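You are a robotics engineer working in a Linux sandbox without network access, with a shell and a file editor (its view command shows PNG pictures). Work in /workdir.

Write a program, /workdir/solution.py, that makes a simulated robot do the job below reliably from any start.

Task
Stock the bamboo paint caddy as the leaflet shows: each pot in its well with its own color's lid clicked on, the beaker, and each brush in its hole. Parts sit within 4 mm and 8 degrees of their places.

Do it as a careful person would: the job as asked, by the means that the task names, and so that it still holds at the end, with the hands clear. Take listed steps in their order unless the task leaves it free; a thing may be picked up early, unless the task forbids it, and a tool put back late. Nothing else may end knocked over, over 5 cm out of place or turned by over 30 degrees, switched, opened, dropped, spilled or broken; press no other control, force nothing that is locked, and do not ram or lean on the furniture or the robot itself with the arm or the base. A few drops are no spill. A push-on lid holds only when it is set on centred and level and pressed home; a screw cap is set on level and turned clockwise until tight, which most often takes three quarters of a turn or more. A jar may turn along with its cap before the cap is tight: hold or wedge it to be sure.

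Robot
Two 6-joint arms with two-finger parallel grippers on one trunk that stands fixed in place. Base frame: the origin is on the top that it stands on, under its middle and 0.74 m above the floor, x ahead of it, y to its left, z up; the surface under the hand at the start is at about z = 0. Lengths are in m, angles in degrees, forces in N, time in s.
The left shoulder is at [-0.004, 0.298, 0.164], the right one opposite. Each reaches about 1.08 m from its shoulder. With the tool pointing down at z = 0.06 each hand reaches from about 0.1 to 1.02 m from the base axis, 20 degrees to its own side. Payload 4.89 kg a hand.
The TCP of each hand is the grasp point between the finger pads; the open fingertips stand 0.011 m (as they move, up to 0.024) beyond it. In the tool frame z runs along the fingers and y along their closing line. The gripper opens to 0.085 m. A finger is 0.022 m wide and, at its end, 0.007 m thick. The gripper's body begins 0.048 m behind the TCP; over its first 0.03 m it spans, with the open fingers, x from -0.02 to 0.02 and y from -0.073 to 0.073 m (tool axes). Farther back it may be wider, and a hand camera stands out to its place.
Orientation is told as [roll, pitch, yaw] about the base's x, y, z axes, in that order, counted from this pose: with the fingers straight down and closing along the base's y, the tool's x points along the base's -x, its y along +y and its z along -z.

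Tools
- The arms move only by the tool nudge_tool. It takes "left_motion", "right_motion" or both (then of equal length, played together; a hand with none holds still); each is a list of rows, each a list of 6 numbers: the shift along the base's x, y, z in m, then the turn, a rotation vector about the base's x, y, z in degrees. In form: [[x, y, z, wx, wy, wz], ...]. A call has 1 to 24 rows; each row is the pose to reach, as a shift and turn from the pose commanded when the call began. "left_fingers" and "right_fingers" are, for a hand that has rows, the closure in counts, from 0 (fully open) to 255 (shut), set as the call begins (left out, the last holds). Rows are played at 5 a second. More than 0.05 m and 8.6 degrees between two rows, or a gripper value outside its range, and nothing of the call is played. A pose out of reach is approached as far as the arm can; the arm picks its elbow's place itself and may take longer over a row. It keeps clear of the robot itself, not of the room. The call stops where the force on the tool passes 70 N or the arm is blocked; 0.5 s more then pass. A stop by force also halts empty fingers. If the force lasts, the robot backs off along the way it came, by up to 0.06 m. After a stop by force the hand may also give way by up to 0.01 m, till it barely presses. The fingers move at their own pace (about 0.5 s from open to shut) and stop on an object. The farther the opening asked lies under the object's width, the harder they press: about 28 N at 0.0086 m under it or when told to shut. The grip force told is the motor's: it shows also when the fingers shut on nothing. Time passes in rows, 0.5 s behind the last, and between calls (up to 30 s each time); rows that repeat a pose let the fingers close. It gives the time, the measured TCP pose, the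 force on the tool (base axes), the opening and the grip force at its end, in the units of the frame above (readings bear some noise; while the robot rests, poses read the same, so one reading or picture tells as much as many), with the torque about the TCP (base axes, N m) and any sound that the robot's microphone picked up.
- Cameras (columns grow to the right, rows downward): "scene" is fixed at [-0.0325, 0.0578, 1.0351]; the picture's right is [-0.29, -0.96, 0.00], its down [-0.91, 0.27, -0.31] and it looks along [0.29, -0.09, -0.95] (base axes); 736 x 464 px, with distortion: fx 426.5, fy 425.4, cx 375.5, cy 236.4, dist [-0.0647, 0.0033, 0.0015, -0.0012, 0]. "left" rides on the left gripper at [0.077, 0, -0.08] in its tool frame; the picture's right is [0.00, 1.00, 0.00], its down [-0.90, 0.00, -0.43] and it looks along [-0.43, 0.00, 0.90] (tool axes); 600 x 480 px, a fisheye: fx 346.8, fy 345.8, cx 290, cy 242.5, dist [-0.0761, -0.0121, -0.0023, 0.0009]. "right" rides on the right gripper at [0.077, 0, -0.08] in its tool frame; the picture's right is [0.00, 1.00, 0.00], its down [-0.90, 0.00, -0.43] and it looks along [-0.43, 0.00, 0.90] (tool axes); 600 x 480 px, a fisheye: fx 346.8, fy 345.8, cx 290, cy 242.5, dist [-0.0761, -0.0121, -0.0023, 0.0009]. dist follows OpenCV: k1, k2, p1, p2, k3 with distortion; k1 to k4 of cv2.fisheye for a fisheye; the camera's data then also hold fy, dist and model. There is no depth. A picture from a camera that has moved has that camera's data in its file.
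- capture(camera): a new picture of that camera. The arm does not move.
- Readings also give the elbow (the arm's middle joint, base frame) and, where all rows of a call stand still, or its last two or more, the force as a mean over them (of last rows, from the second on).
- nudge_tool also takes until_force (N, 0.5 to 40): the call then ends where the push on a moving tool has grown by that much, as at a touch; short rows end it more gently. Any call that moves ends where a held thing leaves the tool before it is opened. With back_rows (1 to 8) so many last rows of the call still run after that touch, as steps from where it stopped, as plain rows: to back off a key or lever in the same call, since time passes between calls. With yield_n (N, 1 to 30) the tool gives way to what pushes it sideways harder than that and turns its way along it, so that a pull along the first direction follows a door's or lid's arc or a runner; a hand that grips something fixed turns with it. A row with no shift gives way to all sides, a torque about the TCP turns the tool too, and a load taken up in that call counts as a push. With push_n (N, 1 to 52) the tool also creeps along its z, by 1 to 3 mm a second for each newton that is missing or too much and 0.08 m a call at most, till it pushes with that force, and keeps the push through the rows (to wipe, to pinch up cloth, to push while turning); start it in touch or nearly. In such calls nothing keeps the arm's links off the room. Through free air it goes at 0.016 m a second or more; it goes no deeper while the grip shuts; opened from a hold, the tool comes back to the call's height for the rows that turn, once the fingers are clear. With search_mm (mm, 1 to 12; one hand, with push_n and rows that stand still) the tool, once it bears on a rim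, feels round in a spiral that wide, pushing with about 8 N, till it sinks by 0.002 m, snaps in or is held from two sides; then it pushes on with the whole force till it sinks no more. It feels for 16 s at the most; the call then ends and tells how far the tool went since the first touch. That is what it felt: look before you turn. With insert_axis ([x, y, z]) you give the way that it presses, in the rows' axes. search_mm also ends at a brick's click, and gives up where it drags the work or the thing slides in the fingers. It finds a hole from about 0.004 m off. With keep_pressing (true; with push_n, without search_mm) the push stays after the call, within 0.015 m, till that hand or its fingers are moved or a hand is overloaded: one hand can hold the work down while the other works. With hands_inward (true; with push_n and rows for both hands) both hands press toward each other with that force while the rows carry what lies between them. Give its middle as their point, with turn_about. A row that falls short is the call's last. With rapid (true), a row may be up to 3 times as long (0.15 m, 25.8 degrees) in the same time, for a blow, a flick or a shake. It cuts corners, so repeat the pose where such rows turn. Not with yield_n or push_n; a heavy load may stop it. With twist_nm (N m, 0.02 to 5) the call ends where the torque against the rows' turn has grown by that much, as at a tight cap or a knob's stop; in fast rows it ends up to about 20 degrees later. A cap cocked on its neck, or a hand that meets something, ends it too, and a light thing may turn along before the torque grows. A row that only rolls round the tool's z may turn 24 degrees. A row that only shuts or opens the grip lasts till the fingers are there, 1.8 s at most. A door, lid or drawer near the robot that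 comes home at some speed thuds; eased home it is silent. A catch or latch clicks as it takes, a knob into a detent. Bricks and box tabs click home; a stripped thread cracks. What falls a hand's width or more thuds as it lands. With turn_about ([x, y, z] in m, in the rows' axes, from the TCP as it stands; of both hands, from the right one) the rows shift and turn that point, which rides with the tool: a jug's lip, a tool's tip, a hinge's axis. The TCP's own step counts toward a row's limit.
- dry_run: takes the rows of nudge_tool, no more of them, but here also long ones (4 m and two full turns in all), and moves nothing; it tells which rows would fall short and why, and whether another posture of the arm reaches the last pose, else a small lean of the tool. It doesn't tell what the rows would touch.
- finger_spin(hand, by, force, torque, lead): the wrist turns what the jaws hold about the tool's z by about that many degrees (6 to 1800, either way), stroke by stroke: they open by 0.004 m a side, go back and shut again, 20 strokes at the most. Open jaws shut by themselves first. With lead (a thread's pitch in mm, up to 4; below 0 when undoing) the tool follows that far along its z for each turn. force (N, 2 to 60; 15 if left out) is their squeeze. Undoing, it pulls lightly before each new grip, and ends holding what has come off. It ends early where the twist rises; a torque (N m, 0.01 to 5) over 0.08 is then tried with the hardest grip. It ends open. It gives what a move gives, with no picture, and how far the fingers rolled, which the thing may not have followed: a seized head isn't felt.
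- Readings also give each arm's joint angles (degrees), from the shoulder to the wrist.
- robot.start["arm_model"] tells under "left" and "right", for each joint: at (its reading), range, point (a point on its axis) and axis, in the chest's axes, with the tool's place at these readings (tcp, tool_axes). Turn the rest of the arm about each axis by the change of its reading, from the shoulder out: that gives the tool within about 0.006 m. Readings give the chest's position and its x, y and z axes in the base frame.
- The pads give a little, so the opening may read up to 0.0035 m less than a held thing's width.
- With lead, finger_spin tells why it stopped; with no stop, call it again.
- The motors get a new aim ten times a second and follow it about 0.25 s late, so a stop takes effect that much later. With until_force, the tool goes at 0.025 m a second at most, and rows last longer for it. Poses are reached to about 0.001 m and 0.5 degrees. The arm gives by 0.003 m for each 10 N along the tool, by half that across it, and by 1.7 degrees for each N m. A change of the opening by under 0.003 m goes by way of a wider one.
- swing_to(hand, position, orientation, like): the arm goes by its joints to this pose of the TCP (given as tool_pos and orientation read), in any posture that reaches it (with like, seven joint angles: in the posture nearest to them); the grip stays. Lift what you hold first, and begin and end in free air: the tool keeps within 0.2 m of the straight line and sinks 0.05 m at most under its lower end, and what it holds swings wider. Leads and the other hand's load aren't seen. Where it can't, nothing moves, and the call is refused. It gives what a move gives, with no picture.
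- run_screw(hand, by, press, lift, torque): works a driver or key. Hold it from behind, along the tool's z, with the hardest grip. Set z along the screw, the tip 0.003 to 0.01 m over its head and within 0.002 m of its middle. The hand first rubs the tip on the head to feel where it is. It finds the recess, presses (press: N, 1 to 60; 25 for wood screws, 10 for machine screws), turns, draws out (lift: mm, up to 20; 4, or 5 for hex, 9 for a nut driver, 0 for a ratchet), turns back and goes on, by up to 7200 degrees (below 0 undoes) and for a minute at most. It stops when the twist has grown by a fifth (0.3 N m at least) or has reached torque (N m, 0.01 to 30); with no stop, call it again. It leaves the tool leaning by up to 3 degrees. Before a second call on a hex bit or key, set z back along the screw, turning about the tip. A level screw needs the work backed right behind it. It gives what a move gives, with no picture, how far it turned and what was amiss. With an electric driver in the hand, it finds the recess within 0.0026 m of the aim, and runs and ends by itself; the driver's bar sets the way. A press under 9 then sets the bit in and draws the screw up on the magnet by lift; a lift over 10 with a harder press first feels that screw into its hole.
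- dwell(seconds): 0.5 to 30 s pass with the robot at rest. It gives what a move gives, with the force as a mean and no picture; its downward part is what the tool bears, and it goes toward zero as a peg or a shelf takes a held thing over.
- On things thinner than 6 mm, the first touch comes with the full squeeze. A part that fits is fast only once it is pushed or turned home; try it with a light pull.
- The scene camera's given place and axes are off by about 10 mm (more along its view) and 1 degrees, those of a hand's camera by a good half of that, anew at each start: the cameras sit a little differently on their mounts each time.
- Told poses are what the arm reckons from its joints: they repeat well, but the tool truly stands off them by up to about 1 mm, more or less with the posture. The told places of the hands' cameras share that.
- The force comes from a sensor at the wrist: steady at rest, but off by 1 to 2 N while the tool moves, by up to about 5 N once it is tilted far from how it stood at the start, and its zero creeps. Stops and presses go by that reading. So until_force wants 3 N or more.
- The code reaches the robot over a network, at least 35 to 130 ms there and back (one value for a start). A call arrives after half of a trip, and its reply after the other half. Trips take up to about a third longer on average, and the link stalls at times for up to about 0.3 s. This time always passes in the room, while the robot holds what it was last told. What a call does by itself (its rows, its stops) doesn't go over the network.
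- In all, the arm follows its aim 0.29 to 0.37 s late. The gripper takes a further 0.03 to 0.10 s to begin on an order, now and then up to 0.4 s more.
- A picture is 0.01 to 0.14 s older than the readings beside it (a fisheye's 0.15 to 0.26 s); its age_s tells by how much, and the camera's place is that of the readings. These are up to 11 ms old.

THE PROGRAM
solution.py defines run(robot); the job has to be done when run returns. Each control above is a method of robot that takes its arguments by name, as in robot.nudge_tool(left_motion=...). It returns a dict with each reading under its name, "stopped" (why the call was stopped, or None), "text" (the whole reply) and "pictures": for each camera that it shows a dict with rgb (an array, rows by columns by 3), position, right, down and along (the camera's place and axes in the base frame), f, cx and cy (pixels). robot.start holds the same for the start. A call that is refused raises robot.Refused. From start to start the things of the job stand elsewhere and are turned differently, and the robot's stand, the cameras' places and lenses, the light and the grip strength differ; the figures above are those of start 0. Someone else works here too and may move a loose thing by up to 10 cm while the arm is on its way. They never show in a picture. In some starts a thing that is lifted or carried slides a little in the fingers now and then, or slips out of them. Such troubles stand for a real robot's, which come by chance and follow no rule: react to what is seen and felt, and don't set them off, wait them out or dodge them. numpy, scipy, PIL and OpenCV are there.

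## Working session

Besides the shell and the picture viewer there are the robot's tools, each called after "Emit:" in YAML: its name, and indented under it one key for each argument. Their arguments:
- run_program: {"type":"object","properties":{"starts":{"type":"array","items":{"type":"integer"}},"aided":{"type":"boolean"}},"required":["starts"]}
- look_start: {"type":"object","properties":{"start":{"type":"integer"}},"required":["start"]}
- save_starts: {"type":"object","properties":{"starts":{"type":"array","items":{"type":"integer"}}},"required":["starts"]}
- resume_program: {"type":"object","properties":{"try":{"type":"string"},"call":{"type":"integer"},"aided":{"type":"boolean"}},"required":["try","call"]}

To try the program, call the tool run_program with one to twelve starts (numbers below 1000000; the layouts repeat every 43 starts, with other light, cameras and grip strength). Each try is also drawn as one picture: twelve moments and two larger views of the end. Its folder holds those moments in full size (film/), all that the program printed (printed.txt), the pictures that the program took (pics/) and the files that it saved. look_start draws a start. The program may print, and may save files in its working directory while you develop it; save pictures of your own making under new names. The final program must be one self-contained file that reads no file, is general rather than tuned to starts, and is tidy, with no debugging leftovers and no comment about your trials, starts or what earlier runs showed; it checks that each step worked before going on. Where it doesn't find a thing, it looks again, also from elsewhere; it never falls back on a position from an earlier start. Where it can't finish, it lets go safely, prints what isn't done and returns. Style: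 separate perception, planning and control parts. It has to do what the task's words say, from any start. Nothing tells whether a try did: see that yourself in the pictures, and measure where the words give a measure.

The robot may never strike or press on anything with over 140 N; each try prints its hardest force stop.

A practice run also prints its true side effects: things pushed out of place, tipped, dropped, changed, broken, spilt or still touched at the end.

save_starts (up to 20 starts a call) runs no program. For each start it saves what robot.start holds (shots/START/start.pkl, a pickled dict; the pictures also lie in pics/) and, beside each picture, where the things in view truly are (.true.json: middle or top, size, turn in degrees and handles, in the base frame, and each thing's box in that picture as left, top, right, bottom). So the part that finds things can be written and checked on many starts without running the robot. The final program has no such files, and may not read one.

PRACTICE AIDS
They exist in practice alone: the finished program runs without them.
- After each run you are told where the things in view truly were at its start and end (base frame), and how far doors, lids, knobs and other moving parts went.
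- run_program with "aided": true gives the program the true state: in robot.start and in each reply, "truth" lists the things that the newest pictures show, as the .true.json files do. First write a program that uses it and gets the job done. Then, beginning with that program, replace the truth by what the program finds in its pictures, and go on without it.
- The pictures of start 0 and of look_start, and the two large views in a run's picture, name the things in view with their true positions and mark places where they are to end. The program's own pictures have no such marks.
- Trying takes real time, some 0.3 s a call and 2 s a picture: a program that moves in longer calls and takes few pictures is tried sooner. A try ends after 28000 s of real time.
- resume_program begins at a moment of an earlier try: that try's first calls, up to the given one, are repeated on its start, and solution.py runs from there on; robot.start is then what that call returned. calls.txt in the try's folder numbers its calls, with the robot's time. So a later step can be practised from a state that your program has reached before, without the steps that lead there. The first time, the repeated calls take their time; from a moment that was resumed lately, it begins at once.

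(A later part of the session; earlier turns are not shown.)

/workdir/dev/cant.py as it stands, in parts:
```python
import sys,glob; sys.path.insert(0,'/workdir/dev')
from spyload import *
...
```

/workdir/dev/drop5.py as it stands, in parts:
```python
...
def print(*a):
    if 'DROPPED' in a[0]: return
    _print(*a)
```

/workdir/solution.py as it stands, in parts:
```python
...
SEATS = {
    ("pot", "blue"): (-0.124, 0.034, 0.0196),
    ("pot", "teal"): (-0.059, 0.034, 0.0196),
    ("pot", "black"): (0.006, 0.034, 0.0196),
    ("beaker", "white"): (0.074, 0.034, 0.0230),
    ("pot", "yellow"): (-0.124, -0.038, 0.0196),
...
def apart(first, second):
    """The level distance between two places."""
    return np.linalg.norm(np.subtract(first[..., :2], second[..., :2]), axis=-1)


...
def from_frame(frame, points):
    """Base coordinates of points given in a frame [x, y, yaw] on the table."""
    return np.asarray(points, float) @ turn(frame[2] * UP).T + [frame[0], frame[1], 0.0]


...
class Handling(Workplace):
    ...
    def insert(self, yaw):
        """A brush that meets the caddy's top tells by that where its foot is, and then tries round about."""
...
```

Emit:
run_program:
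  starts: [201212,249924,139707,317749,141370,200493,584763,437860,628483,110538,557137,569103]
  aided: false

```text
start 201212: the program ran to its end; ended at 607 s after 401 calls; force stops 0; side effects: none; picture: runs/036_start201212/film.png
truly, at the start (base frame, m): bamboo paint caddy middle [0.396, -0.07, 0.012], turned -90.0 degrees; yellow paint pot middle [0.329, 0.212, 0.018], turned 20.0 degrees; orange paint pot middle [0.236, -0.14, 0.018], turned -170.0 degrees; pink paint pot middle [0.493, 0.248, 0.018], turned -31.0 degrees; purple paint pot middle [0.36, 0.137, 0.018], turned -166.0 degrees; blue paint pot middle [0.243, 0.07, 0.018], turned -49.0 degrees; teal paint pot middle [0.408, 0.241, 0.018], turned -153.0 degrees; black paint pot middle [0.14, 0.154, 0.018], turned 82.0 degrees; white beaker middle [0.257, 0.25, 0.031], turned -88.0 degrees; red mop brush middle [0.385, -0.451, 0.081], turned -98.0 degrees; green filbert brush middle [0.325, -0.443, 0.076], turned -98.0 degrees; blue detail brush middle [0.444, -0.46, 0.071], turned -98.0 degrees; yellow pot lid middle [0.345, -0.354, 0.024], turned -94.0 degrees; orange pot lid middle [0.273, -0.27, 0.024], turned -94.0 degrees; pink pot lid middle [0.507, -0.288, 0.024], turned -94.0 degrees; purple pot lid middle [0.267, -0.348, 0.024], turned -94.0 degrees
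truly, at the end (base frame, m): bamboo paint caddy middle [0.396, -0.07, 0.012], turned -90.0 degrees; yellow paint pot middle [0.359, 0.055, 0.026], turned 1.0 degrees; orange paint pot middle [0.359, -0.01, 0.026], turned -149.0 degrees; pink paint pot middle [0.358, -0.076, 0.026], turned -81.0 degrees; purple paint pot middle [0.358, -0.141, 0.026], turned -166.0 degrees; blue paint pot middle [0.431, 0.054, 0.026], turned -40.0 degrees; teal paint pot middle [0.431, -0.011, 0.026], turned 177.0 degrees; black paint pot middle [0.431, -0.075, 0.026], turned 82.0 degrees; white beaker middle [0.43, -0.144, 0.039], turned -148.0 degrees; red mop brush middle [0.442, -0.204, 0.083], turned -48.0 degrees; green filbert brush middle [0.396, -0.204, 0.078], turned -48.0 degrees; blue detail brush middle [0.35, -0.204, 0.073], turned -48.0 degrees; yellow pot lid middle [0.359, 0.055, 0.043], turned -84.0 degrees; orange pot lid middle [0.359, -0.01, 0.043], turned -85.0 degrees; pink pot lid middle [0.358, -0.076, 0.043], turned -94.0 degrees; purple pot lid middle [0.358, -0.141, 0.043], turned -95.0 degrees
The caddy is stocked.

start 249924: the program ran to its end; ended at 633 s after 403 calls; force stops 0; side effects: none; picture: runs/036_start249924/film.png
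truly, at the start (base frame, m): bamboo paint caddy middle [0.445, -0.053, 0.012], turned -87.0 degrees; yellow paint pot middle [0.339, 0.192, 0.018], turned 36.0 degrees; orange paint pot middle [0.382, 0.29, 0.018], turned 177.0 degrees; pink paint pot middle [0.273, 0.027, 0.018], turned -126.0 degrees; purple paint pot middle [0.3, -0.165, 0.018], turned -78.0 degrees; blue paint pot middle [0.246, -0.083, 0.018], turned -96.0 degrees; teal paint pot middle [0.534, 0.252, 0.018], turned 100.0 degrees; black paint pot middle [0.168, -0.09, 0.018], turned 5.0 degrees; white beaker middle [0.458, 0.278, 0.031], turned -89.0 degrees; red mop brush middle [0.382, -0.452, 0.081], turned -93.0 degrees; green filbert brush middle [0.322, -0.449, 0.076], turned -93.0 degrees; blue detail brush middle [0.442, -0.455, 0.071], turned -93.0 degrees; yellow pot lid middle [0.309, -0.372, 0.024], turned -87.0 degrees; orange pot lid middle [0.227, -0.298, 0.024], turned -87.0 degrees; pink pot lid middle [0.461, -0.286, 0.024], turned -87.0 degrees; purple pot lid middle [0.231, -0.376, 0.024], turned -87.0 degrees
truly, at the end (base frame, m): bamboo paint caddy middle [0.445, -0.053, 0.012], turned -87.0 degrees; yellow paint pot middle [0.4, 0.069, 0.026], turned 25.0 degrees; orange paint pot middle [0.404, 0.004, 0.026], turned -162.0 degrees; pink paint pot middle [0.407, -0.061, 0.026], turned -146.0 degrees; purple paint pot middle [0.41, -0.126, 0.026], turned -78.0 degrees; blue paint pot middle [0.473, 0.073, 0.026], turned -96.0 degrees; teal paint pot middle [0.476, 0.007, 0.026], turned 120.0 degrees; black paint pot middle [0.48, -0.057, 0.026], turned -16.0 degrees; white beaker middle [0.483, -0.125, 0.039], turned -138.0 degrees; red mop brush middle [0.498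, -0.184, 0.083], turned -33.0 degrees; green filbert brush middle [0.452, -0.186, 0.078], turned -53.0 degrees; blue detail brush middle [0.406, -0.189, 0.073], turned -64.0 degrees; yellow pot lid middle [0.4, 0.069, 0.043], turned -98.0 degrees; orange pot lid middle [0.404, 0.004, 0.043], turned -7.0 degrees; pink pot lid middle [0.407, -0.061, 0.043], turned -87.0 degrees; purple pot lid middle [0.41, -0.126, 0.043], turned -77.0 degrees
The caddy is stocked.

start 139707: the program ran to its end; ended at 652 s after 401 calls; force stops 0; side effects: none; picture: runs/036_start139707/film.png
truly, at the start (base frame, m): bamboo paint caddy middle [0.41, -0.05, 0.012], turned 77.0 degrees; yellow paint pot middle [0.249, 0.071, 0.018], turned -78.0 degrees; orange paint pot middle [0.237, 0.304, 0.018], turned -122.0 degrees; pink paint pot middle [0.593, 0.225, 0.018], turned -83.0 degrees; purple paint pot middle [0.177, -0.133, 0.018], turned -173.0 degrees; blue paint pot middle [0.361, 0.171, 0.018], turned -24.0 degrees; teal paint pot middle [0.497, 0.205, 0.018], turned 124.0 degrees; black paint pot middle [0.397, 0.3, 0.018], turned 132.0 degrees; white beaker middle [0.177, 0.197, 0.031], turned 93.0 degrees; red mop brush middle [0.397, -0.432, 0.081], turned -91.0 degrees; green filbert brush middle [0.337, -0.431, 0.076], turned -91.0 degrees; blue detail brush middle [0.457, -0.433, 0.071], turned -91.0 degrees; yellow pot lid middle [0.33, -0.357, 0.024], turned -87.0 degrees; orange pot lid middle [0.248, -0.283, 0.024], turned -87.0 degrees; pink pot lid middle [0.482, -0.27, 0.024], turned -87.0 degrees; purple pot lid middle [0.252, -0.361, 0.024], turned -87.0 degrees
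truly, at the end (base frame, m): bamboo paint caddy middle [0.41, -0.05, 0.012], turned 77.0 degrees; yellow paint pot middle [0.419, -0.18, 0.026], turned -108.0 degrees; orange paint pot middle [0.433, -0.118, 0.026], turned -162.0 degrees; pink paint pot middle [0.449, -0.053, 0.026], turned -134.0 degrees; purple paint pot middle [0.464, 0.009, 0.026], turned 177.0 degrees; blue paint pot middle [0.348, -0.163, 0.026], turned -54.0 degrees; teal paint pot middle [0.364, -0.101, 0.026], turned 115.0 degrees; black paint pot middle [0.379, -0.037, 0.026], turned 103.0 degrees; white beaker middle [0.394, 0.029, 0.039], turned 93.0 degrees; red mop brush middle [0.397, 0.091, 0.083], turned -51.0 degrees; green filbert brush middle [0.442, 0.08, 0.078], turned -61.0 degrees; blue detail brush middle [0.487, 0.069, 0.073], turned -21.0 degrees; yellow pot lid middle [0.419, -0.18, 0.043], turned -97.0 degrees; orange pot lid middle [0.433, -0.118, 0.043], turned -86.0 degrees; pink pot lid middle [0.449, -0.053, 0.043], turned -97.0 degrees; purple pot lid middle [0.464, 0.009, 0.043], turned -97.0 degrees
The caddy is stocked.

start 317749: the program ran to its end; ended at 688 s after 434 calls; force stops 0; side effects: none; picture: runs/036_start317749/film.png
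truly, at the start (base frame, m): bamboo paint caddy middle [0.344, -0.118, 0.012], turned 170.0 degrees; yellow paint pot middle [0.618, 0.253, 0.018], turned 70.0 degrees; orange paint pot middle [0.229, 0.185, 0.018], turned 177.0 degrees; pink paint pot middle [0.349, 0.308, 0.018], turned -68.0 degrees; purple paint pot middle [0.489, 0.123, 0.018], turned -90.0 degrees; teal paint pot middle [0.169, 0.29, 0.018], turned 62.0 degrees; black paint pot middle [0.415, 0.083, 0.018], turned -154.0 degrees; white beaker middle [0.485, 0.29, 0.031], turned -5.0 degrees; red mop brush middle [0.301, -0.454, 0.081], turned -97.0 degrees; green filbert brush middle [0.242, -0.447, 0.076], turned -97.0 degrees; blue detail brush middle [0.361, -0.461, 0.071], turned -97.0 degrees; yellow pot lid middle [0.282, -0.351, 0.024], turned -98.0 degrees; orange pot lid middle [0.215, -0.263, 0.024], turned -98.0 degrees; pink pot lid middle [0.447, -0.295, 0.024], turned -98.0 degrees; purple pot lid middle [0.205, -0.34, 0.024], turned -98.0 degrees; blue pot lid middle [0.359, -0.361, 0.024], turned -98.0 degrees
truly, at the end (base frame, m): bamboo paint caddy middle [0.344, -0.118, 0.012], turned 170.0 degrees; yellow paint pot middle [0.474, -0.102, 0.026], turned 70.0 degrees; orange paint pot middle [0.408, -0.09, 0.026], turned 147.0 degrees; pink paint pot middle [0.346, -0.08, 0.026], turned -98.0 degrees; purple paint pot middle [0.281, -0.068, 0.026], turned -80.0 degrees; blue paint pot middle [0.461, -0.174, 0.026], turned -32.0 degrees; teal paint pot middle [0.397, -0.162, 0.026], turned -28.0 degrees; black paint pot middle [0.333, -0.151, 0.026], turned -174.0 degrees; white beaker middle [0.265, -0.139, 0.039], turned -54.0 degrees; red mop brush middle [0.204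, -0.14, 0.083], turned 34.0 degrees; green filbert brush middle [0.212, -0.095, 0.078], turned -106.0 degrees; blue detail brush middle [0.221, -0.049, 0.073], turned -16.0 degrees; yellow pot lid middle [0.474, -0.102, 0.043], turned -88.0 degrees; orange pot lid middle [0.408, -0.09, 0.043], turned -78.0 degrees; pink pot lid middle [0.346, -0.08, 0.043], turned -99.0 degrees; purple pot lid middle [0.281, -0.068, 0.043], turned -38.0 degrees
The caddy is stocked.

start 141370: the program ran to its end; ended at 649 s after 416 calls; force stops 0; side effects: none; picture: runs/036_start141370/film.png
truly, at the start (base frame, m): bamboo paint caddy middle [0.349, -0.279, 0.012], turned 17.0 degrees; yellow paint pot middle [0.465, 0.004, 0.018], turned 118.0 degrees; orange paint pot middle [0.488, -0.116, 0.018], turned 52.0 degrees; pink paint pot middle [0.283, 0.1, 0.018], turned 10.0 degrees; purple paint pot middle [0.287, -0.103, 0.018], turned -80.0 degrees; blue paint pot middle [0.265, 0.026, 0.018], turned -5.0 degrees; teal paint pot middle [0.437, 0.099, 0.018], turned 29.0 degrees; black paint pot middle [0.063, -0.134, 0.018], turned -82.0 degrees; white beaker middle [0.383, -0.056, 0.031], turned 149.0 degrees; red mop brush middle [0.356, -0.658, 0.081], turned -91.0 degrees; green filbert brush middle [0.296, -0.658, 0.076], turned -91.0 degrees; blue detail brush middle [0.416, -0.659, 0.071], turned -91.0 degrees; yellow pot lid middle [0.339, -0.553, 0.024], turned -96.0 degrees; orange pot lid middle [0.27, -0.467, 0.024], turned -96.0 degrees; pink pot lid middle [0.503, -0.491, 0.024], turned -96.0 degrees; purple pot lid middle [0.262, -0.545, 0.024], turned -96.0 degrees
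truly, at the end (base frame, m): bamboo paint caddy middle [0.349, -0.279, 0.012], turned 17.0 degrees; yellow paint pot middle [0.242, -0.353, 0.026], turned 66.0 degrees; orange paint pot middle [0.304, -0.333, 0.026], turned 42.0 degrees; pink paint pot middle [0.366, -0.314, 0.026], turned -2.0 degrees; purple paint pot middle [0.428, -0.294, 0.026], turned -100.0 degrees; blue paint pot middle [0.221, -0.284, 0.026], turned -66.0 degrees; teal paint pot middle [0.283, -0.264, 0.026], turned -2.0 degrees; black paint pot middle [0.344, -0.245, 0.026], turned -131.0 degrees; white beaker middle [0.41, -0.225, 0.039], turned 179.0 degrees; red mop brush middle [0.464, -0.196, 0.083], turned -82.0 degrees; green filbert brush middle [0.478, -0.239, 0.078], turned -125.0 degrees; blue detail brush middle [0.492, -0.283, 0.073], turned -51.0 degrees; yellow pot lid middle [0.242, -0.353, 0.043], turned 4.0 degrees; orange pot lid middle [0.304, -0.333, 0.043], turned -96.0 degrees; pink pot lid middle [0.366, -0.314, 0.043], turned -85.0 degrees; purple pot lid middle [0.428, -0.294, 0.043], turned -36.0 degrees
yellow pot: it has turned in the fingers
The caddy is stocked.

start 200493: the program ran to its end; ended at 651 s after 419 calls; force stops 0; side effects: none; picture: runs/036_start200493/film.png
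truly, at the start (base frame, m): bamboo paint caddy middle [0.202, -0.14, 0.012], turned 2.0 degrees; yellow paint pot middle [0.344, 0.089, 0.018], turned 95.0 degrees; orange paint pot middle [0.498, 0.136, 0.018], turned -74.0 degrees; pink paint pot middle [0.417, 0.179, 0.018], turned 120.0 degrees; purple paint pot middle [0.489, -0.051, 0.018], turned -49.0 degrees; blue paint pot middle [0.348, 0.308, 0.018], turned -83.0 degrees; teal paint pot middle [0.32, 0.015, 0.018], turned 92.0 degrees; black paint pot middle [0.417, 0.061, 0.018], turned -163.0 degrees; white beaker middle [0.288, 0.185, 0.031], turned -81.0 degrees; red mop brush middle [0.322, -0.432, 0.081], turned -105.0 degrees; green filbert brush middle [0.264, -0.416, 0.076], turned -105.0 degrees; blue detail brush middle [0.38, -0.447, 0.071], turned -105.0 degrees; yellow pot lid middle [0.342, -0.346, 0.024], turned -90.0 degrees; orange pot lid middle [0.263, -0.268, 0.024], turned -90.0 degrees; pink pot lid middle [0.497, -0.267, 0.024], turned -90.0 degrees; purple pot lid middle [0.264, -0.346, 0.024], turned -90.0 degrees
truly, at the end (base frame, m): bamboo paint caddy middle [0.202, -0.14, 0.012], turned 2.0 degrees; yellow paint pot middle [0.08, -0.182, 0.026], turned 65.0 degrees; orange paint pot middle [0.144, -0.181, 0.026], turned -74.0 degrees; pink paint pot middle [0.21, -0.178, 0.026], turned 100.0 degrees; purple paint pot middle [0.273, -0.177, 0.026], turned -58.0 degrees; blue paint pot middle [0.077, -0.11, 0.026], turned -82.0 degrees; teal paint pot middle [0.142, -0.108, 0.026], turned 102.0 degrees; black paint pot middle [0.208, -0.106, 0.026], turned -153.0 degrees; white beaker middle [0.275, -0.104, 0.039], turned -114.0 degrees; red mop brush middle [0.335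, -0.09, 0.083], turned 15.0 degrees; green filbert brush middle [0.336, -0.137, 0.078], turned -125.0 degrees; blue detail brush middle [0.337, -0.182, 0.073], turned -55.0 degrees; yellow pot lid middle [0.08, -0.182, 0.043], turned -60.0 degrees; orange pot lid middle [0.144, -0.181, 0.043], turned -69.0 degrees; pink pot lid middle [0.21, -0.178, 0.043], turned -80.0 degrees; purple pot lid middle [0.273, -0.177, 0.043], turned -90.0 degrees
The caddy is stocked.

start 584763: the program ran to its end; ended at 695 s after 420 calls; force stops 0; side effects: none; picture: runs/036_start584763/film.png
truly, at the start (base frame, m): bamboo paint caddy middle [0.183, -0.116, 0.012], turned -96.0 degrees; yellow paint pot middle [0.238, 0.206, 0.018], turned -71.0 degrees; orange paint pot middle [0.294, 0.093, 0.018], turned 49.0 degrees; pink paint pot middle [0.087, 0.11, 0.018], turned -14.0 degrees; purple paint pot middle [0.427, -0.145, 0.018], turned -26.0 degrees; blue paint pot middle [0.444, 0.044, 0.018], turned -165.0 degrees; teal paint pot middle [0.501, 0.223, 0.018], turned 3.0 degrees; black paint pot middle [0.479, 0.133, 0.018], turned 60.0 degrees; white beaker middle [0.342, -0.182, 0.031], turned -32.0 degrees; red mop brush middle [0.271, -0.498, 0.081], turned -86.0 degrees; green filbert brush middle [0.211, -0.502, 0.076], turned -86.0 degrees; blue detail brush middle [0.331, -0.494, 0.071], turned -86.0 degrees; yellow pot lid middle [0.277, -0.418, 0.024], turned -92.0 degrees; orange pot lid middle [0.201, -0.338, 0.024], turned -92.0 degrees; pink pot lid middle [0.435, -0.345, 0.024], turned -92.0 degrees; purple pot lid middle [0.199, -0.416, 0.024], turned -92.0 degrees
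truly, at the end (base frame, m): bamboo paint caddy middle [0.202, -0.094, 0.012], turned -89.0 degrees; yellow paint pot middle [0.161, 0.028, 0.026], turned -110.0 degrees; blue paint pot middle [0.233, 0.031, 0.026], turned -145.0 degrees; white beaker middle [0.238, -0.167, 0.039], turned -50.0 degrees; red mop brush middle [0.251, -0.227, 0.083], turned -66.0 degrees; green filbert brush middle [0.205, -0.227, 0.078], turned 94.0 degrees; blue detail brush middle [0.159, -0.229, 0.073], turned -85.0 degrees; yellow pot lid middle [0.161, 0.028, 0.043], turned -82.0 degrees; orange pot lid middle [0.164, -0.035, 0.043], turned -31.0 degrees; pink pot lid middle [0.164, -0.1, 0.043], turned -92.0 degrees; purple pot lid middle [0.165, -0.166, 0.043], turned -22.0 degrees; blue pot lid middle [0.233, 0.031, 0.043], turned 18.0 degrees; teal pot lid middle [0.235, -0.034, 0.043], turned -71.0 degrees; black pot lid middle [0.237, -0.1, 0.043], turned -102.0 degrees; bright orange tile middle [0.446, 0.488, 0.012], turned -90.0 degrees; dark purple tile middle [0.449, 0.37, 0.012], turned -90.0 degrees
The caddy is stocked.

start 437860: the program ran to its end; ended at 699 s after 450 calls; force stops 0; side effects: none; picture: runs/036_start437860/film.png
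truly, at the start (base frame, m): bamboo paint caddy middle [0.33, -0.126, 0.012], turned -7.0 degrees; yellow paint pot middle [0.433, 0.035, 0.018], turned 37.0 degrees; orange paint pot middle [0.486, 0.168, 0.018], turned 69.0 degrees; pink paint pot middle [0.168, 0.03, 0.018], turned -48.0 degrees; purple paint pot middle [0.467, 0.266, 0.018], turned -90.0 degrees; blue paint pot middle [0.203, 0.32, 0.018], turned 55.0 degrees; teal paint pot middle [0.34, 0.055, 0.018], turned 126.0 degrees; black paint pot middle [0.364, 0.143, 0.018], turned 33.0 degrees; white beaker middle [0.279, 0.156, 0.031], turned 110.0 degrees; red mop brush middle [0.325, -0.441, 0.081], turned -92.0 degrees; green filbert brush middle [0.265, -0.439, 0.076], turned -92.0 degrees; blue detail brush middle [0.385, -0.443, 0.071], turned -92.0 degrees; yellow pot lid middle [0.299, -0.363, 0.024], turned -93.0 degrees; orange pot lid middle [0.225, -0.281, 0.024], turned -93.0 degrees; pink pot lid middle [0.459, -0.293, 0.024], turned -93.0 degrees; purple pot lid middle [0.221, -0.359, 0.024], turned -93.0 degrees
truly, at the end (base frame, m): bamboo paint caddy middle [0.33, -0.126, 0.012], turned -7.0 degrees; yellow paint pot middle [0.203, -0.149, 0.026], turned 3.0 degrees; orange paint pot middle [0.266, -0.158, 0.026], turned 60.0 degrees; pink paint pot middle [0.331, -0.165, 0.026], turned -87.0 degrees; purple paint pot middle [0.396, -0.173, 0.026], turned -120.0 degrees; blue paint pot middle [0.211, -0.077, 0.026], turned -5.0 degrees; teal paint pot middle [0.274, -0.085, 0.026], turned 116.0 degrees; black paint pot middle [0.34, -0.093, 0.026], turned 34.0 degrees; white beaker middle [0.408, -0.102, 0.039], turned 90.0 degrees; red mop brush middle [0.468, -0.097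, 0.083], turned 28.0 degrees; green filbert brush middle [0.463, -0.142, 0.078], turned -38.0 degrees; blue detail brush middle [0.458, -0.188, 0.073], turned -62.0 degrees; yellow pot lid middle [0.203, -0.149, 0.043], turned -43.0 degrees; orange pot lid middle [0.266, -0.158, 0.043], turned -73.0 degrees; pink pot lid middle [0.331, -0.165, 0.043], turned -92.0 degrees; purple pot lid middle [0.396, -0.173, 0.043], turned -103.0 degrees
yellow pot: it moved while the hand came down
yellow pot: it needs another approach
green brush: it does not show in its place
The caddy is stocked.

start 628483: the program ran to its end; ended at 655 s after 440 calls; force stops 0; side effects: none; picture: runs/036_start628483/film.png
truly, at the start (base frame, m): bamboo paint caddy middle [0.371, -0.051, 0.012], turned -87.0 degrees; yellow paint pot middle [0.244, -0.017, 0.018], turned -89.0 degrees; orange paint pot middle [0.397, 0.233, 0.018], turned -17.0 degrees; pink paint pot middle [0.112, 0.249, 0.018], turned -77.0 degrees; purple paint pot middle [0.503, -0.012, 0.018], turned -129.0 degrees; blue paint pot middle [0.128, 0.039, 0.018], turned 83.0 degrees; teal paint pot middle [0.634, 0.225, 0.018], turned 100.0 degrees; black paint pot middle [0.281, 0.239, 0.018], turned -87.0 degrees; white beaker middle [0.506, 0.125, 0.031], turned 45.0 degrees; red mop brush middle [0.388, -0.452, 0.081], turned -83.0 degrees; green filbert brush middle [0.329, -0.46, 0.076], turned -83.0 degrees; blue detail brush middle [0.448, -0.445, 0.071], turned -83.0 degrees; yellow pot lid middle [0.314, -0.361, 0.024], turned -94.0 degrees; orange pot lid middle [0.241, -0.278, 0.024], turned -94.0 degrees; pink pot lid middle [0.475, -0.293, 0.024], turned -94.0 degrees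; purple pot lid middle [0.237, -0.356, 0.024], turned -94.0 degrees
truly, at the end (base frame, m): bamboo paint caddy middle [0.371, -0.051, 0.012], turned -87.0 degrees; yellow paint pot middle [0.328, 0.069, 0.026], turned -78.0 degrees; orange paint pot middle [0.331, 0.005, 0.026], turned -48.0 degrees; pink paint pot middle [0.334, -0.06, 0.026], turned -27.0 degrees; purple paint pot middle [0.337, -0.124, 0.026], turned -149.0 degrees; blue paint pot middle [0.4, 0.074, 0.026], turned 62.0 degrees; teal paint pot middle [0.402, 0.01, 0.026], turned 91.0 degrees; black paint pot middle [0.406, -0.056, 0.026], turned -176.0 degrees; white beaker middle [0.409, -0.124, 0.039], turned 15.0 degrees; red mop brush middle [0.424, -0.183, 0.083], turned -23.0 degrees; green filbert brush middle [0.379, -0.185, 0.078], turned -53.0 degrees; blue detail brush middle [0.333, -0.188, 0.073], turned -43.0 degrees; yellow pot lid middle [0.328, 0.069, 0.043], turned -84.0 degrees; orange pot lid middle [0.331, 0.005, 0.043], turned -84.0 degrees; pink pot lid middle [0.334, -0.06, 0.043], turned -94.0 degrees; purple pot lid middle [0.337, -0.124, 0.043], turned -84.0 degrees
The caddy is stocked.

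start 110538: the program ran to its end; ended at 637 s after 403 calls; force stops 0; side effects: none; picture: runs/036_start110538/film.png
truly, at the start (base frame, m): bamboo paint caddy middle [0.407, -0.076, 0.012], turned -92.0 degrees; yellow paint pot middle [0.426, 0.274, 0.018], turned -79.0 degrees; orange paint pot middle [0.165, -0.147, 0.018], turned -153.0 degrees; pink paint pot middle [0.306, 0.136, 0.018], turned 100.0 degrees; purple paint pot middle [0.252, 0.235, 0.018], turned -61.0 degrees; blue paint pot middle [0.615, 0.254, 0.018], turned 84.0 degrees; teal paint pot middle [0.179, 0.024, 0.018], turned -21.0 degrees; black paint pot middle [0.08, 0.174, 0.018], turned -131.0 degrees; white beaker middle [0.398, 0.15, 0.031], turned 174.0 degrees; red mop brush middle [0.44, -0.452, 0.081], turned -96.0 degrees; green filbert brush middle [0.381, -0.445, 0.076], turned -96.0 degrees; blue detail brush middle [0.5, -0.458, 0.071], turned -96.0 degrees; yellow pot lid middle [0.284, -0.374, 0.024], turned -91.0 degrees; orange pot lid middle [0.208, -0.294, 0.024], turned -91.0 degrees; pink pot lid middle [0.441, -0.3, 0.024], turned -91.0 degrees; purple pot lid middle [0.206, -0.372, 0.024], turned -91.0 degrees
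truly, at the end (base frame, m): bamboo paint caddy middle [0.407, -0.077, 0.012], turned -92.0 degrees; yellow paint pot middle [0.374, 0.049, 0.026], turned -89.0 degrees; orange paint pot middle [0.371, -0.016, 0.026], turned -153.0 degrees; pink paint pot middle [0.369, -0.082, 0.026], turned 81.0 degrees; purple paint pot middle [0.367, -0.146, 0.026], turned -101.0 degrees; blue paint pot middle [0.446, 0.046, 0.026], turned 75.0 degrees; teal paint pot middle [0.443, -0.018, 0.026], turned -51.0 degrees; white beaker middle [0.438, -0.152, 0.039], turned 163.0 degrees; red mop brush middle [0.448, -0.212, 0.083], turned -46.0 degrees; green filbert brush middle [0.403, -0.21, 0.078], turned -56.0 degrees; blue detail brush middle [0.356, -0.209, 0.073], turned -56.0 degrees; yellow pot lid middle [0.374, 0.049, 0.043], turned -81.0 degrees; orange pot lid middle [0.371, -0.016, 0.043], turned -71.0 degrees; pink pot lid middle [0.369, -0.082, 0.043], turned -91.0 degrees; purple pot lid middle [0.367, -0.146, 0.043], turned -21.0 degrees; blue pot lid middle [0.446, 0.046, 0.043], turned -11.0 degrees
The caddy is stocked.

start 557137: the program ran to its end; ended at 650 s after 414 calls; force stops 0; side effects: none; picture: runs/036_start557137/film.png
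truly, at the start (base frame, m): bamboo paint caddy middle [0.35, -0.279, 0.012], turned 17.0 degrees; yellow paint pot middle [0.465, 0.004, 0.018], turned 118.0 degrees; orange paint pot middle [0.488, -0.116, 0.018], turned 52.0 degrees; pink paint pot middle [0.283, 0.1, 0.018], turned 10.0 degrees; purple paint pot middle [0.288, -0.103, 0.018], turned -80.0 degrees; blue paint pot middle [0.265, 0.026, 0.018], turned -5.0 degrees; teal paint pot middle [0.437, 0.1, 0.018], turned 29.0 degrees; black paint pot middle [0.063, -0.134, 0.018], turned -82.0 degrees; white beaker middle [0.383, -0.055, 0.031], turned 149.0 degrees; red mop brush middle [0.357, -0.658, 0.081], turned -91.0 degrees; green filbert brush middle [0.297, -0.658, 0.076], turned -91.0 degrees; blue detail brush middle [0.417, -0.659, 0.071], turned -91.0 degrees; yellow pot lid middle [0.34, -0.553, 0.024], turned -96.0 degrees; orange pot lid middle [0.27, -0.467, 0.024], turned -96.0 degrees; pink pot lid middle [0.503, -0.491, 0.024], turned -96.0 degrees; purple pot lid middle [0.262, -0.545, 0.024], turned -96.0 degrees
truly, at the end (base frame, m): bamboo paint caddy middle [0.35, -0.279, 0.012], turned 18.0 degrees; yellow paint pot middle [0.243, -0.354, 0.026], turned 70.0 degrees; orange paint pot middle [0.305, -0.333, 0.026], turned 62.0 degrees; pink paint pot middle [0.367, -0.313, 0.026], turned -1.0 degrees; purple paint pot middle [0.429, -0.295, 0.026], turned -100.0 degrees; blue paint pot middle [0.221, -0.284, 0.026], turned -8.0 degrees; teal paint pot middle [0.283, -0.264, 0.026], turned -2.0 degrees; black paint pot middle [0.345, -0.246, 0.026], turned -131.0 degrees; white beaker middle [0.41, -0.224, 0.039], turned 99.0 degrees; red mop brush middle [0.464, -0.195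, 0.083], turned -80.0 degrees; green filbert brush middle [0.478, -0.239, 0.078], turned -121.0 degrees; blue detail brush middle [0.491, -0.282, 0.073], turned -51.0 degrees; yellow pot lid middle [0.243, -0.354, 0.043], turned 4.0 degrees; orange pot lid middle [0.305, -0.333, 0.043], turned -96.0 degrees; pink pot lid middle [0.367, -0.313, 0.043], turned -86.0 degrees; purple pot lid middle [0.429, -0.295, 0.043], turned -36.0 degrees
blue pot: it moved while the hand came down
blue pot: it needs another approach
The caddy is stocked.

start 569103: the program ran to its end; ended at 752 s after 447 calls; force stops 0; side effects: none; picture: runs/036_start569103/film.png
truly, at the start (base frame, m): bamboo paint caddy middle [0.376, -0.063, 0.012], turned -97.0 degrees; yellow paint pot middle [0.337, 0.16, 0.018], turned -93.0 degrees; orange paint pot middle [0.351, 0.321, 0.018], turned 96.0 degrees; pink paint pot middle [0.261, 0.199, 0.018], turned -15.0 degrees; purple paint pot middle [0.413, 0.164, 0.018], turned 136.0 degrees; blue paint pot middle [0.216, -0.042, 0.018], turned -76.0 degrees; teal paint pot middle [0.105, 0.223, 0.018], turned -60.0 degrees; black paint pot middle [0.607, 0.195, 0.018], turned -77.0 degrees; white beaker middle [0.462, 0.254, 0.031], turned 9.0 degrees; red mop brush middle [0.363, -0.441, 0.081], turned -92.0 degrees; green filbert brush middle [0.303, -0.439, 0.076], turned -92.0 degrees; blue detail brush middle [0.423, -0.443, 0.071], turned -92.0 degrees; yellow pot lid middle [0.279, -0.37, 0.024], turned -90.0 degrees; orange pot lid middle [0.201, -0.292, 0.024], turned -90.0 degrees; pink pot lid middle [0.435, -0.292, 0.024], turned -90.0 degrees; purple pot lid middle [0.201, -0.37, 0.024], turned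 -90.0 degrees
truly, at the end (base frame, m): bamboo paint caddy middle [0.376, -0.063, 0.012], turned -97.0 degrees; yellow paint pot middle [0.354, 0.065, 0.026], turned -103.0 degrees; orange paint pot middle [0.345, 0.0, 0.026], turned 46.0 degrees; pink paint pot middle [0.337, -0.064, 0.026], turned -45.0 degrees; purple paint pot middle [0.328, -0.128, 0.026], turned 76.0 degrees; blue paint pot middle [0.425, 0.057, 0.026], turned -45.0 degrees; teal paint pot middle [0.417, -0.008, 0.026], turned -10.0 degrees; white beaker middle [0.4, -0.141, 0.039], turned -51.0 degrees; red mop brush middle [0.405, -0.201, 0.083], turned -42.0 degrees; green filbert brush middle [0.359, -0.196, 0.078], turned -72.0 degrees; blue detail brush middle [0.314, -0.189, 0.073], turned -42.0 degrees; yellow pot lid middle [0.354, 0.065, 0.043], turned -120.0 degrees; orange pot lid middle [0.345, 0.0, 0.043], turned -80.0 degrees; pink pot lid middle [0.337, -0.064, 0.043], turned -100.0 degrees; purple pot lid middle [0.328, -0.128, 0.043], turned -19.0 degrees; blue pot lid middle [0.425, 0.057, 0.043], turned 71.0 degrees
The caddy is stocked.
```

```bash
cd /workdir && cat > dev/end36.py <<'E'
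import sys,glob; sys.path.insert(0,'/workdir')
from solution import *
# order: caddy x y yaw; yellow orange pink purple blue teal black beaker red green blue (mm); None where not listed
N=None
D={201212:[(396,-70,-90),(359,55),(359,-10),(358,-76),(358,-141),(431,54),(431,-11),(431,-75),(430,-144),(442,-204),(396,-204),(350,-204)],
249924:[(445,-53,-87),(400,69),(404,4),(407,-61),(410,-126),(473,73),(476,7),(480,-57),(483,-125),(498,-184),(452,-186),(406,-189)],
139707:[(410,-50,77),(419,-180),(433,-118),(449,-53),(464,9),(348,-163),(364,-101),(379,-37),(394,29),(397,91),(442,80),(487,69)],
317749:[(344,-118,170),(474,-102),(408,-90),(346,-80),(281,-68),(461,-174),(397,-162),(333,-151),(265,-139),(204,-140),(212,-95),(221,-49)],
141370:[(349,-279,17),(242,-353),(304,-333),(366,-314),(428,-294),(221,-284),(283,-264),(344,-245),(410,-225),(464,-196),(478,-239),(492,-283)],
200493:[(202,-140,2),(80,-182),(144,-181),(210,-178),(273,-177),(77,-110),(142,-108),(208,-106),(275,-104),(335,-90),(336,-137),(337,-182)],
584763:[(202,-94,-89),(161,28),(164,-35),(164,-100),(165,-166),(233,31),(235,-34),(237,-100),(238,-167),(251,-227),(205,-227),(159,-229)],
437860:[(330,-126,-7),(203,-149),(266,-158),(331,-165),(396,-173),(211,-77),(274,-85),(340,-93),(408,-102),(468,-97),(463,-142),(458,-188)],
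628483:[(371,-51,-87),(328,69),(331,5),(334,-60),(337,-124),(400,74),(402,10),(406,-56),(409,-124),(424,-183),(379,-185),(333,-188)],
110538:[(407,-77,-92),(374,49),(371,-16),(369,-82),(367,-146),(446,46),(443,-18),N,(438,-152),(448,-212),(403,-210),(356,-209)],
557137:[(350,-279,18),(243,-354),(305,-333),(367,-313),(429,-295),(221,-284),(283,-264),(345,-246),(410,-224),(464,-195),(478,-239),(491,-282)],
569103:[(376,-63,-97),(354,65),(345,0),(337,-64),(328,-128),(425,57),(417,-8),N,(400,-141),(405,-201),(359,-196),(314,-189)],
37741:[(254,-120,168),(384,-108),(320,-96),(256,-82),(192,-68),(368,-179),(305,-165),(241,-152),(175,-138),(114,-136),(123,-91),(133,-46)]}
names=[('pot',c) for c in 'yellow orange pink purple blue teal black'.split()]+[('beaker','white')]+[('brush',c) for c in('red','green','blue')]
ims=[]
for s,(c,*P) in D.items():
    e=[(round(float(apart(from_frame(np.array(c)*[1e-3,1e-3,1],SEATS[n])*1e3,np.array(p))),1),n) for n,p in zip(names,P) if p]
    print(s,max(e))
    if s!=37741:
        fs=sorted(glob.glob(f'runs/036_start{s}/pics/*.png'))
        im=cv2.resize(cv2.imread(fs[-1]),(480,384));cv2.putText(im,str(s),(5,20),0,.7,(0,255,255),2);ims.append(im)
cv2.imwrite('/tmp/end36.png',np.vstack([np.hstack(ims[i:i+4]) for i in(0,4,8)]))
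E
python dev/end36.py; grep -l "no click" runs/03[56]*/printed.txt; for d in runs/03[56]*; do cmp $d/solution.py solution.py; done
for s in 437860 628483 569103 141370 557137; do echo $s; ls runs/036_start$s/pics/*.png | sed 's/.*\///; s/\(_.\).*//' | tr '\n' ' '; echo; done
```

```text
201212 (1.4, ('pot', 'yellow'))
249924 (0.8, ('pot', 'purple'))
139707 (2.4, ('brush', 'blue'))
317749 (1.4, ('pot', 'pink'))
141370 (1.6, ('brush', 'blue'))
200493 (2.0, ('pot', 'purple'))
584763 (1.6, ('pot', 'yellow'))
437860 (1.7, ('pot', 'orange'))
628483 (2.3, ('pot', 'yellow'))
110538 (1.2, ('pot', 'teal'))
557137 (1.8, ('pot', 'purple'))
569103 (1.8, ('pot', 'purple'))
37741 (1.3, ('brush', 'red'))
437860
000 000 000 008 014 017 021 024 028 031 038 042 045 049 053 057 061 065 067 075 085 088 091 098 105 111 113 120 130 133 135 142 152 156 158 164 171 174 177 183 193 196 198 203 207 209 216 225 229 231 237 245 248 250 257 265 269 271 277 285 291 293 300 310 313 316 322 329 333 335 341 350 354 356 362 373 376 378 384 390 396 398 404 412 416 418 424 433 437 441 444 447 455 464 467 469 476 483 486 490 
628483
000 000 000 008 014 018 021 025 028 032 038 042 045 049 053 057 061 065 069 072 079 089 095 097 104 115 118 120 127 137 140 143 149 159 163 165 171 179 183 185 191 199 202 204 211 217 221 223 229 239 242 244 251 259 265 267 273 284 290 292 299 307 311 313 319 329 332 334 340 351 354 356 362 373 376 378 384 394 399 401 407 417 420 422 428 434 438 440 446 473 476 479 
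569103
000 000 000 008 014 018 022 025 029 033 039 043 046 050 054 058 062 066 072 077 082 088 093 098 101 108 119 122 125 131 141 145 147 154 163 167 169 175 183 187 189 195 205 208 210 217 227 230 232 238 248 251 253 260 267 271 273 279 290 295 297 305 312 319 321 327 336 339 341 347 356 359 361 367 378 381 383 389 397 400 402 408 415 421 423 429 438 441 444 450 459 462 464 471 483 486 489 
141370
000 000 000 008 014 018 021 025 028 032 035 043 047 050 054 058 062 066 070 073 076 083 093 097 099 106 113 119 121 128 138 141 143 150 159 162 164 171 180 183 185 192 198 202 204 210 214 221 228 230 236 247 250 252 258 266 269 271 278 286 290 292 298 310 313 315 321 329 332 334 340 352 355 357 363 373 376 378 384 391 394 396 402 408 412 414 420 428 431 433 440 447 450 453 
557137
000 000 000 008 015 018 022 025 029 032 040 044 047 051 057 061 065 069 071 078 085 089 091 098 108 114 117 121 126 128 135 144 147 149 156 164 167 169 176 186 189 191 198 207 211 213 219 229 236 238 244 252 255 257 263 272 275 277 284 294 298 300 306 315 318 320 326 334 337 339 345 354 357 359 365 374 377 379 385 392 396 398 404 410 413 415 422 428 431 433 440 447 450 453 
```

View /tmp/end36.png

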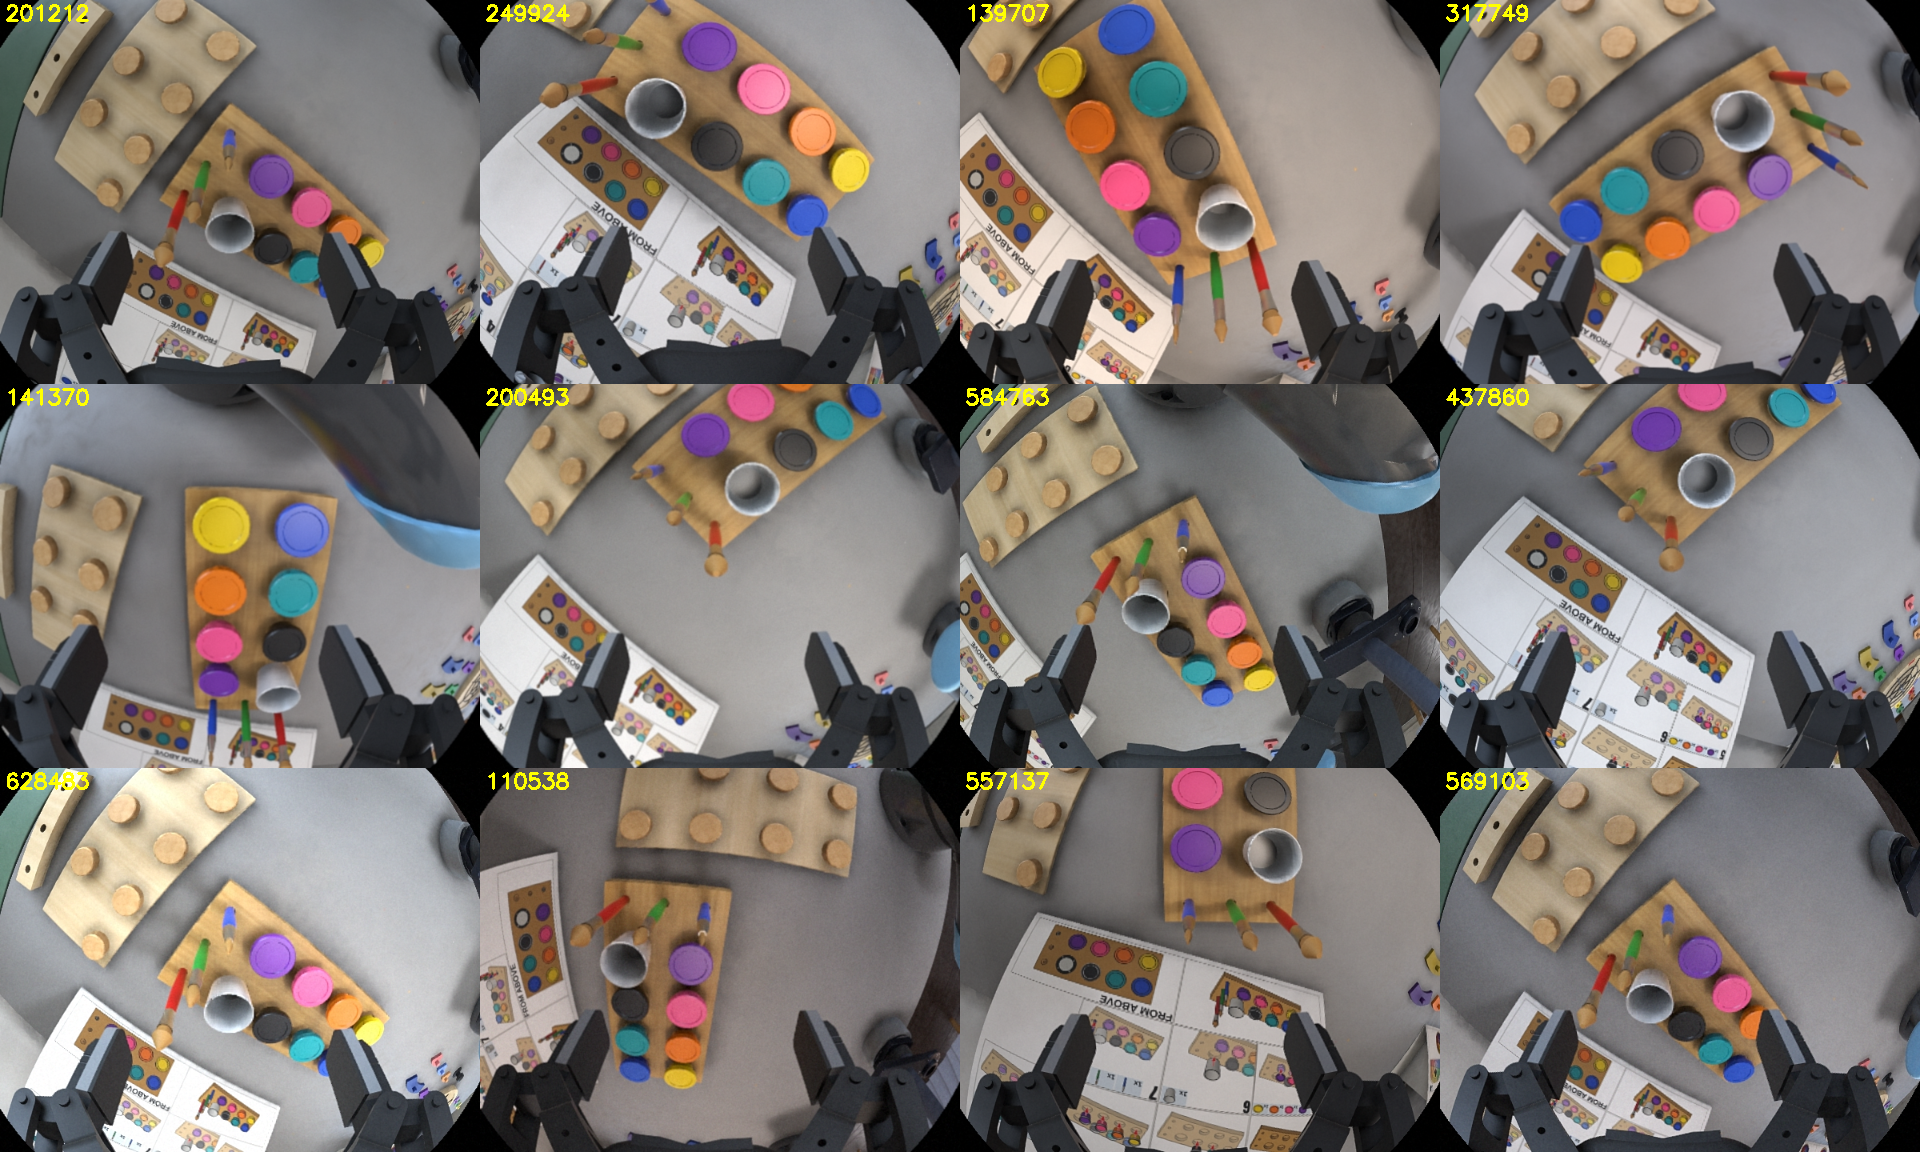

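```bash
cd /workdir && python - <<'E'
import cv2,glob,numpy as np
L=[('036_start437860',n) for n in(196,198,203,433,464)]+[('036_start557137',n) for n in(114,117,121)]+[('036_start141370',n) for n in(210,221)]+[('036_start628483',n) for n in(446,473)]
ims=[]
for r,n in L:
    im=cv2.resize(cv2.imread(glob.glob(f'runs/{r}/pics/{n:03d}_*.png')[0]),(450,360));cv2.putText(im,f'{r[9:]} {n}',(5,20),0,.7,(0,255,255),2);ims.append(im)
cv2.imwrite('/tmp/tr36.png',np.vstack([np.hstack(ims[i:i+4]) for i in(0,4,8)]))
E
tail -42 runs/036_start628483/calls.txt | tr '\n' ';'
```

```text
399 606.7 s nudge_tool;400 608.6 s nudge_tool;401 610.5 s nudge_tool;402 610.6 s dry_run;403 613.9 s nudge_tool;404 613.9 s capture;405 615.8 s nudge_tool;406 616.7 s nudge_tool;407 617.5 s nudge_tool;408 618.6 s nudge_tool;409 620.6 s nudge_tool;410 622.1 s nudge_tool;411 622.9 s nudge_tool;412 623.8 s nudge_tool;413 624.6 s nudge_tool;414 625.5 s nudge_tool;415 627.0 s nudge_tool;416 628.5 s nudge_tool;417 629.3 s nudge_tool;418 630.2 s nudge_tool;419 631.0 s nudge_tool;420 631.9 s nudge_tool;421 633.6 s nudge_tool;422 635.1 s nudge_tool;423 635.9 s nudge_tool;424 636.8 s nudge_tool;425 637.7 s nudge_tool;426 638.5 s nudge_tool;427 641.9 s nudge_tool;428 643.1 s nudge_tool;429 645.0 s nudge_tool;430 645.1 s capture;431 645.2 s dry_run;432 647.6 s nudge_tool;433 647.6 s capture;434 647.9 s dry_run;435 650.1 s nudge_tool;436 650.2 s capture;437 650.3 s dry_run;438 653.6 s nudge_tool;439 653.7 s dry_run;440 655.1 s nudge_tool;
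```

View /tmp/tr36.png

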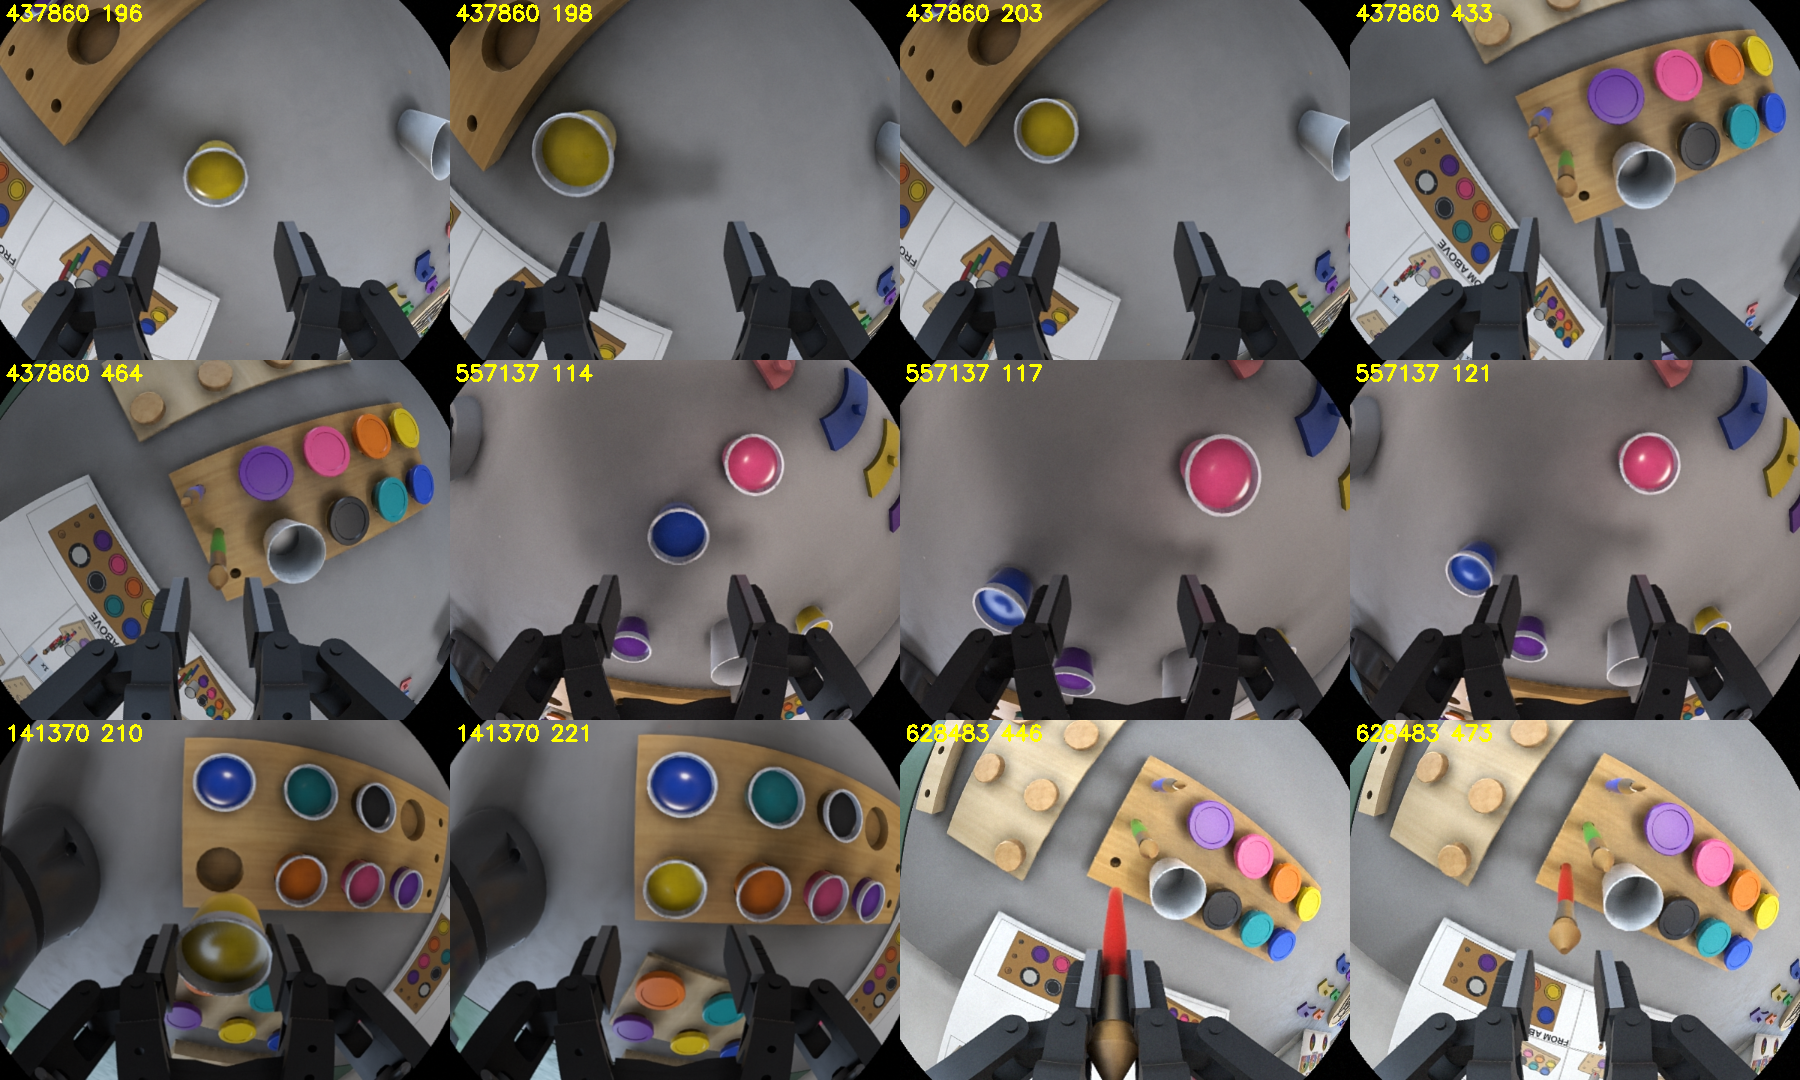

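```bash
cd /workdir && md5sum solution.py runs/036_start569103/solution.py && grep -n -i -E "spy|pickle|imwrite|imread|open\(|\"truth\"|start [0-9]" solution.py
```

```text
671e687575afccb6e6a4d12460ef0ed0  solution.py
671e687575afccb6e6a4d12460ef0ed0  runs/036_start569103/solution.py
```

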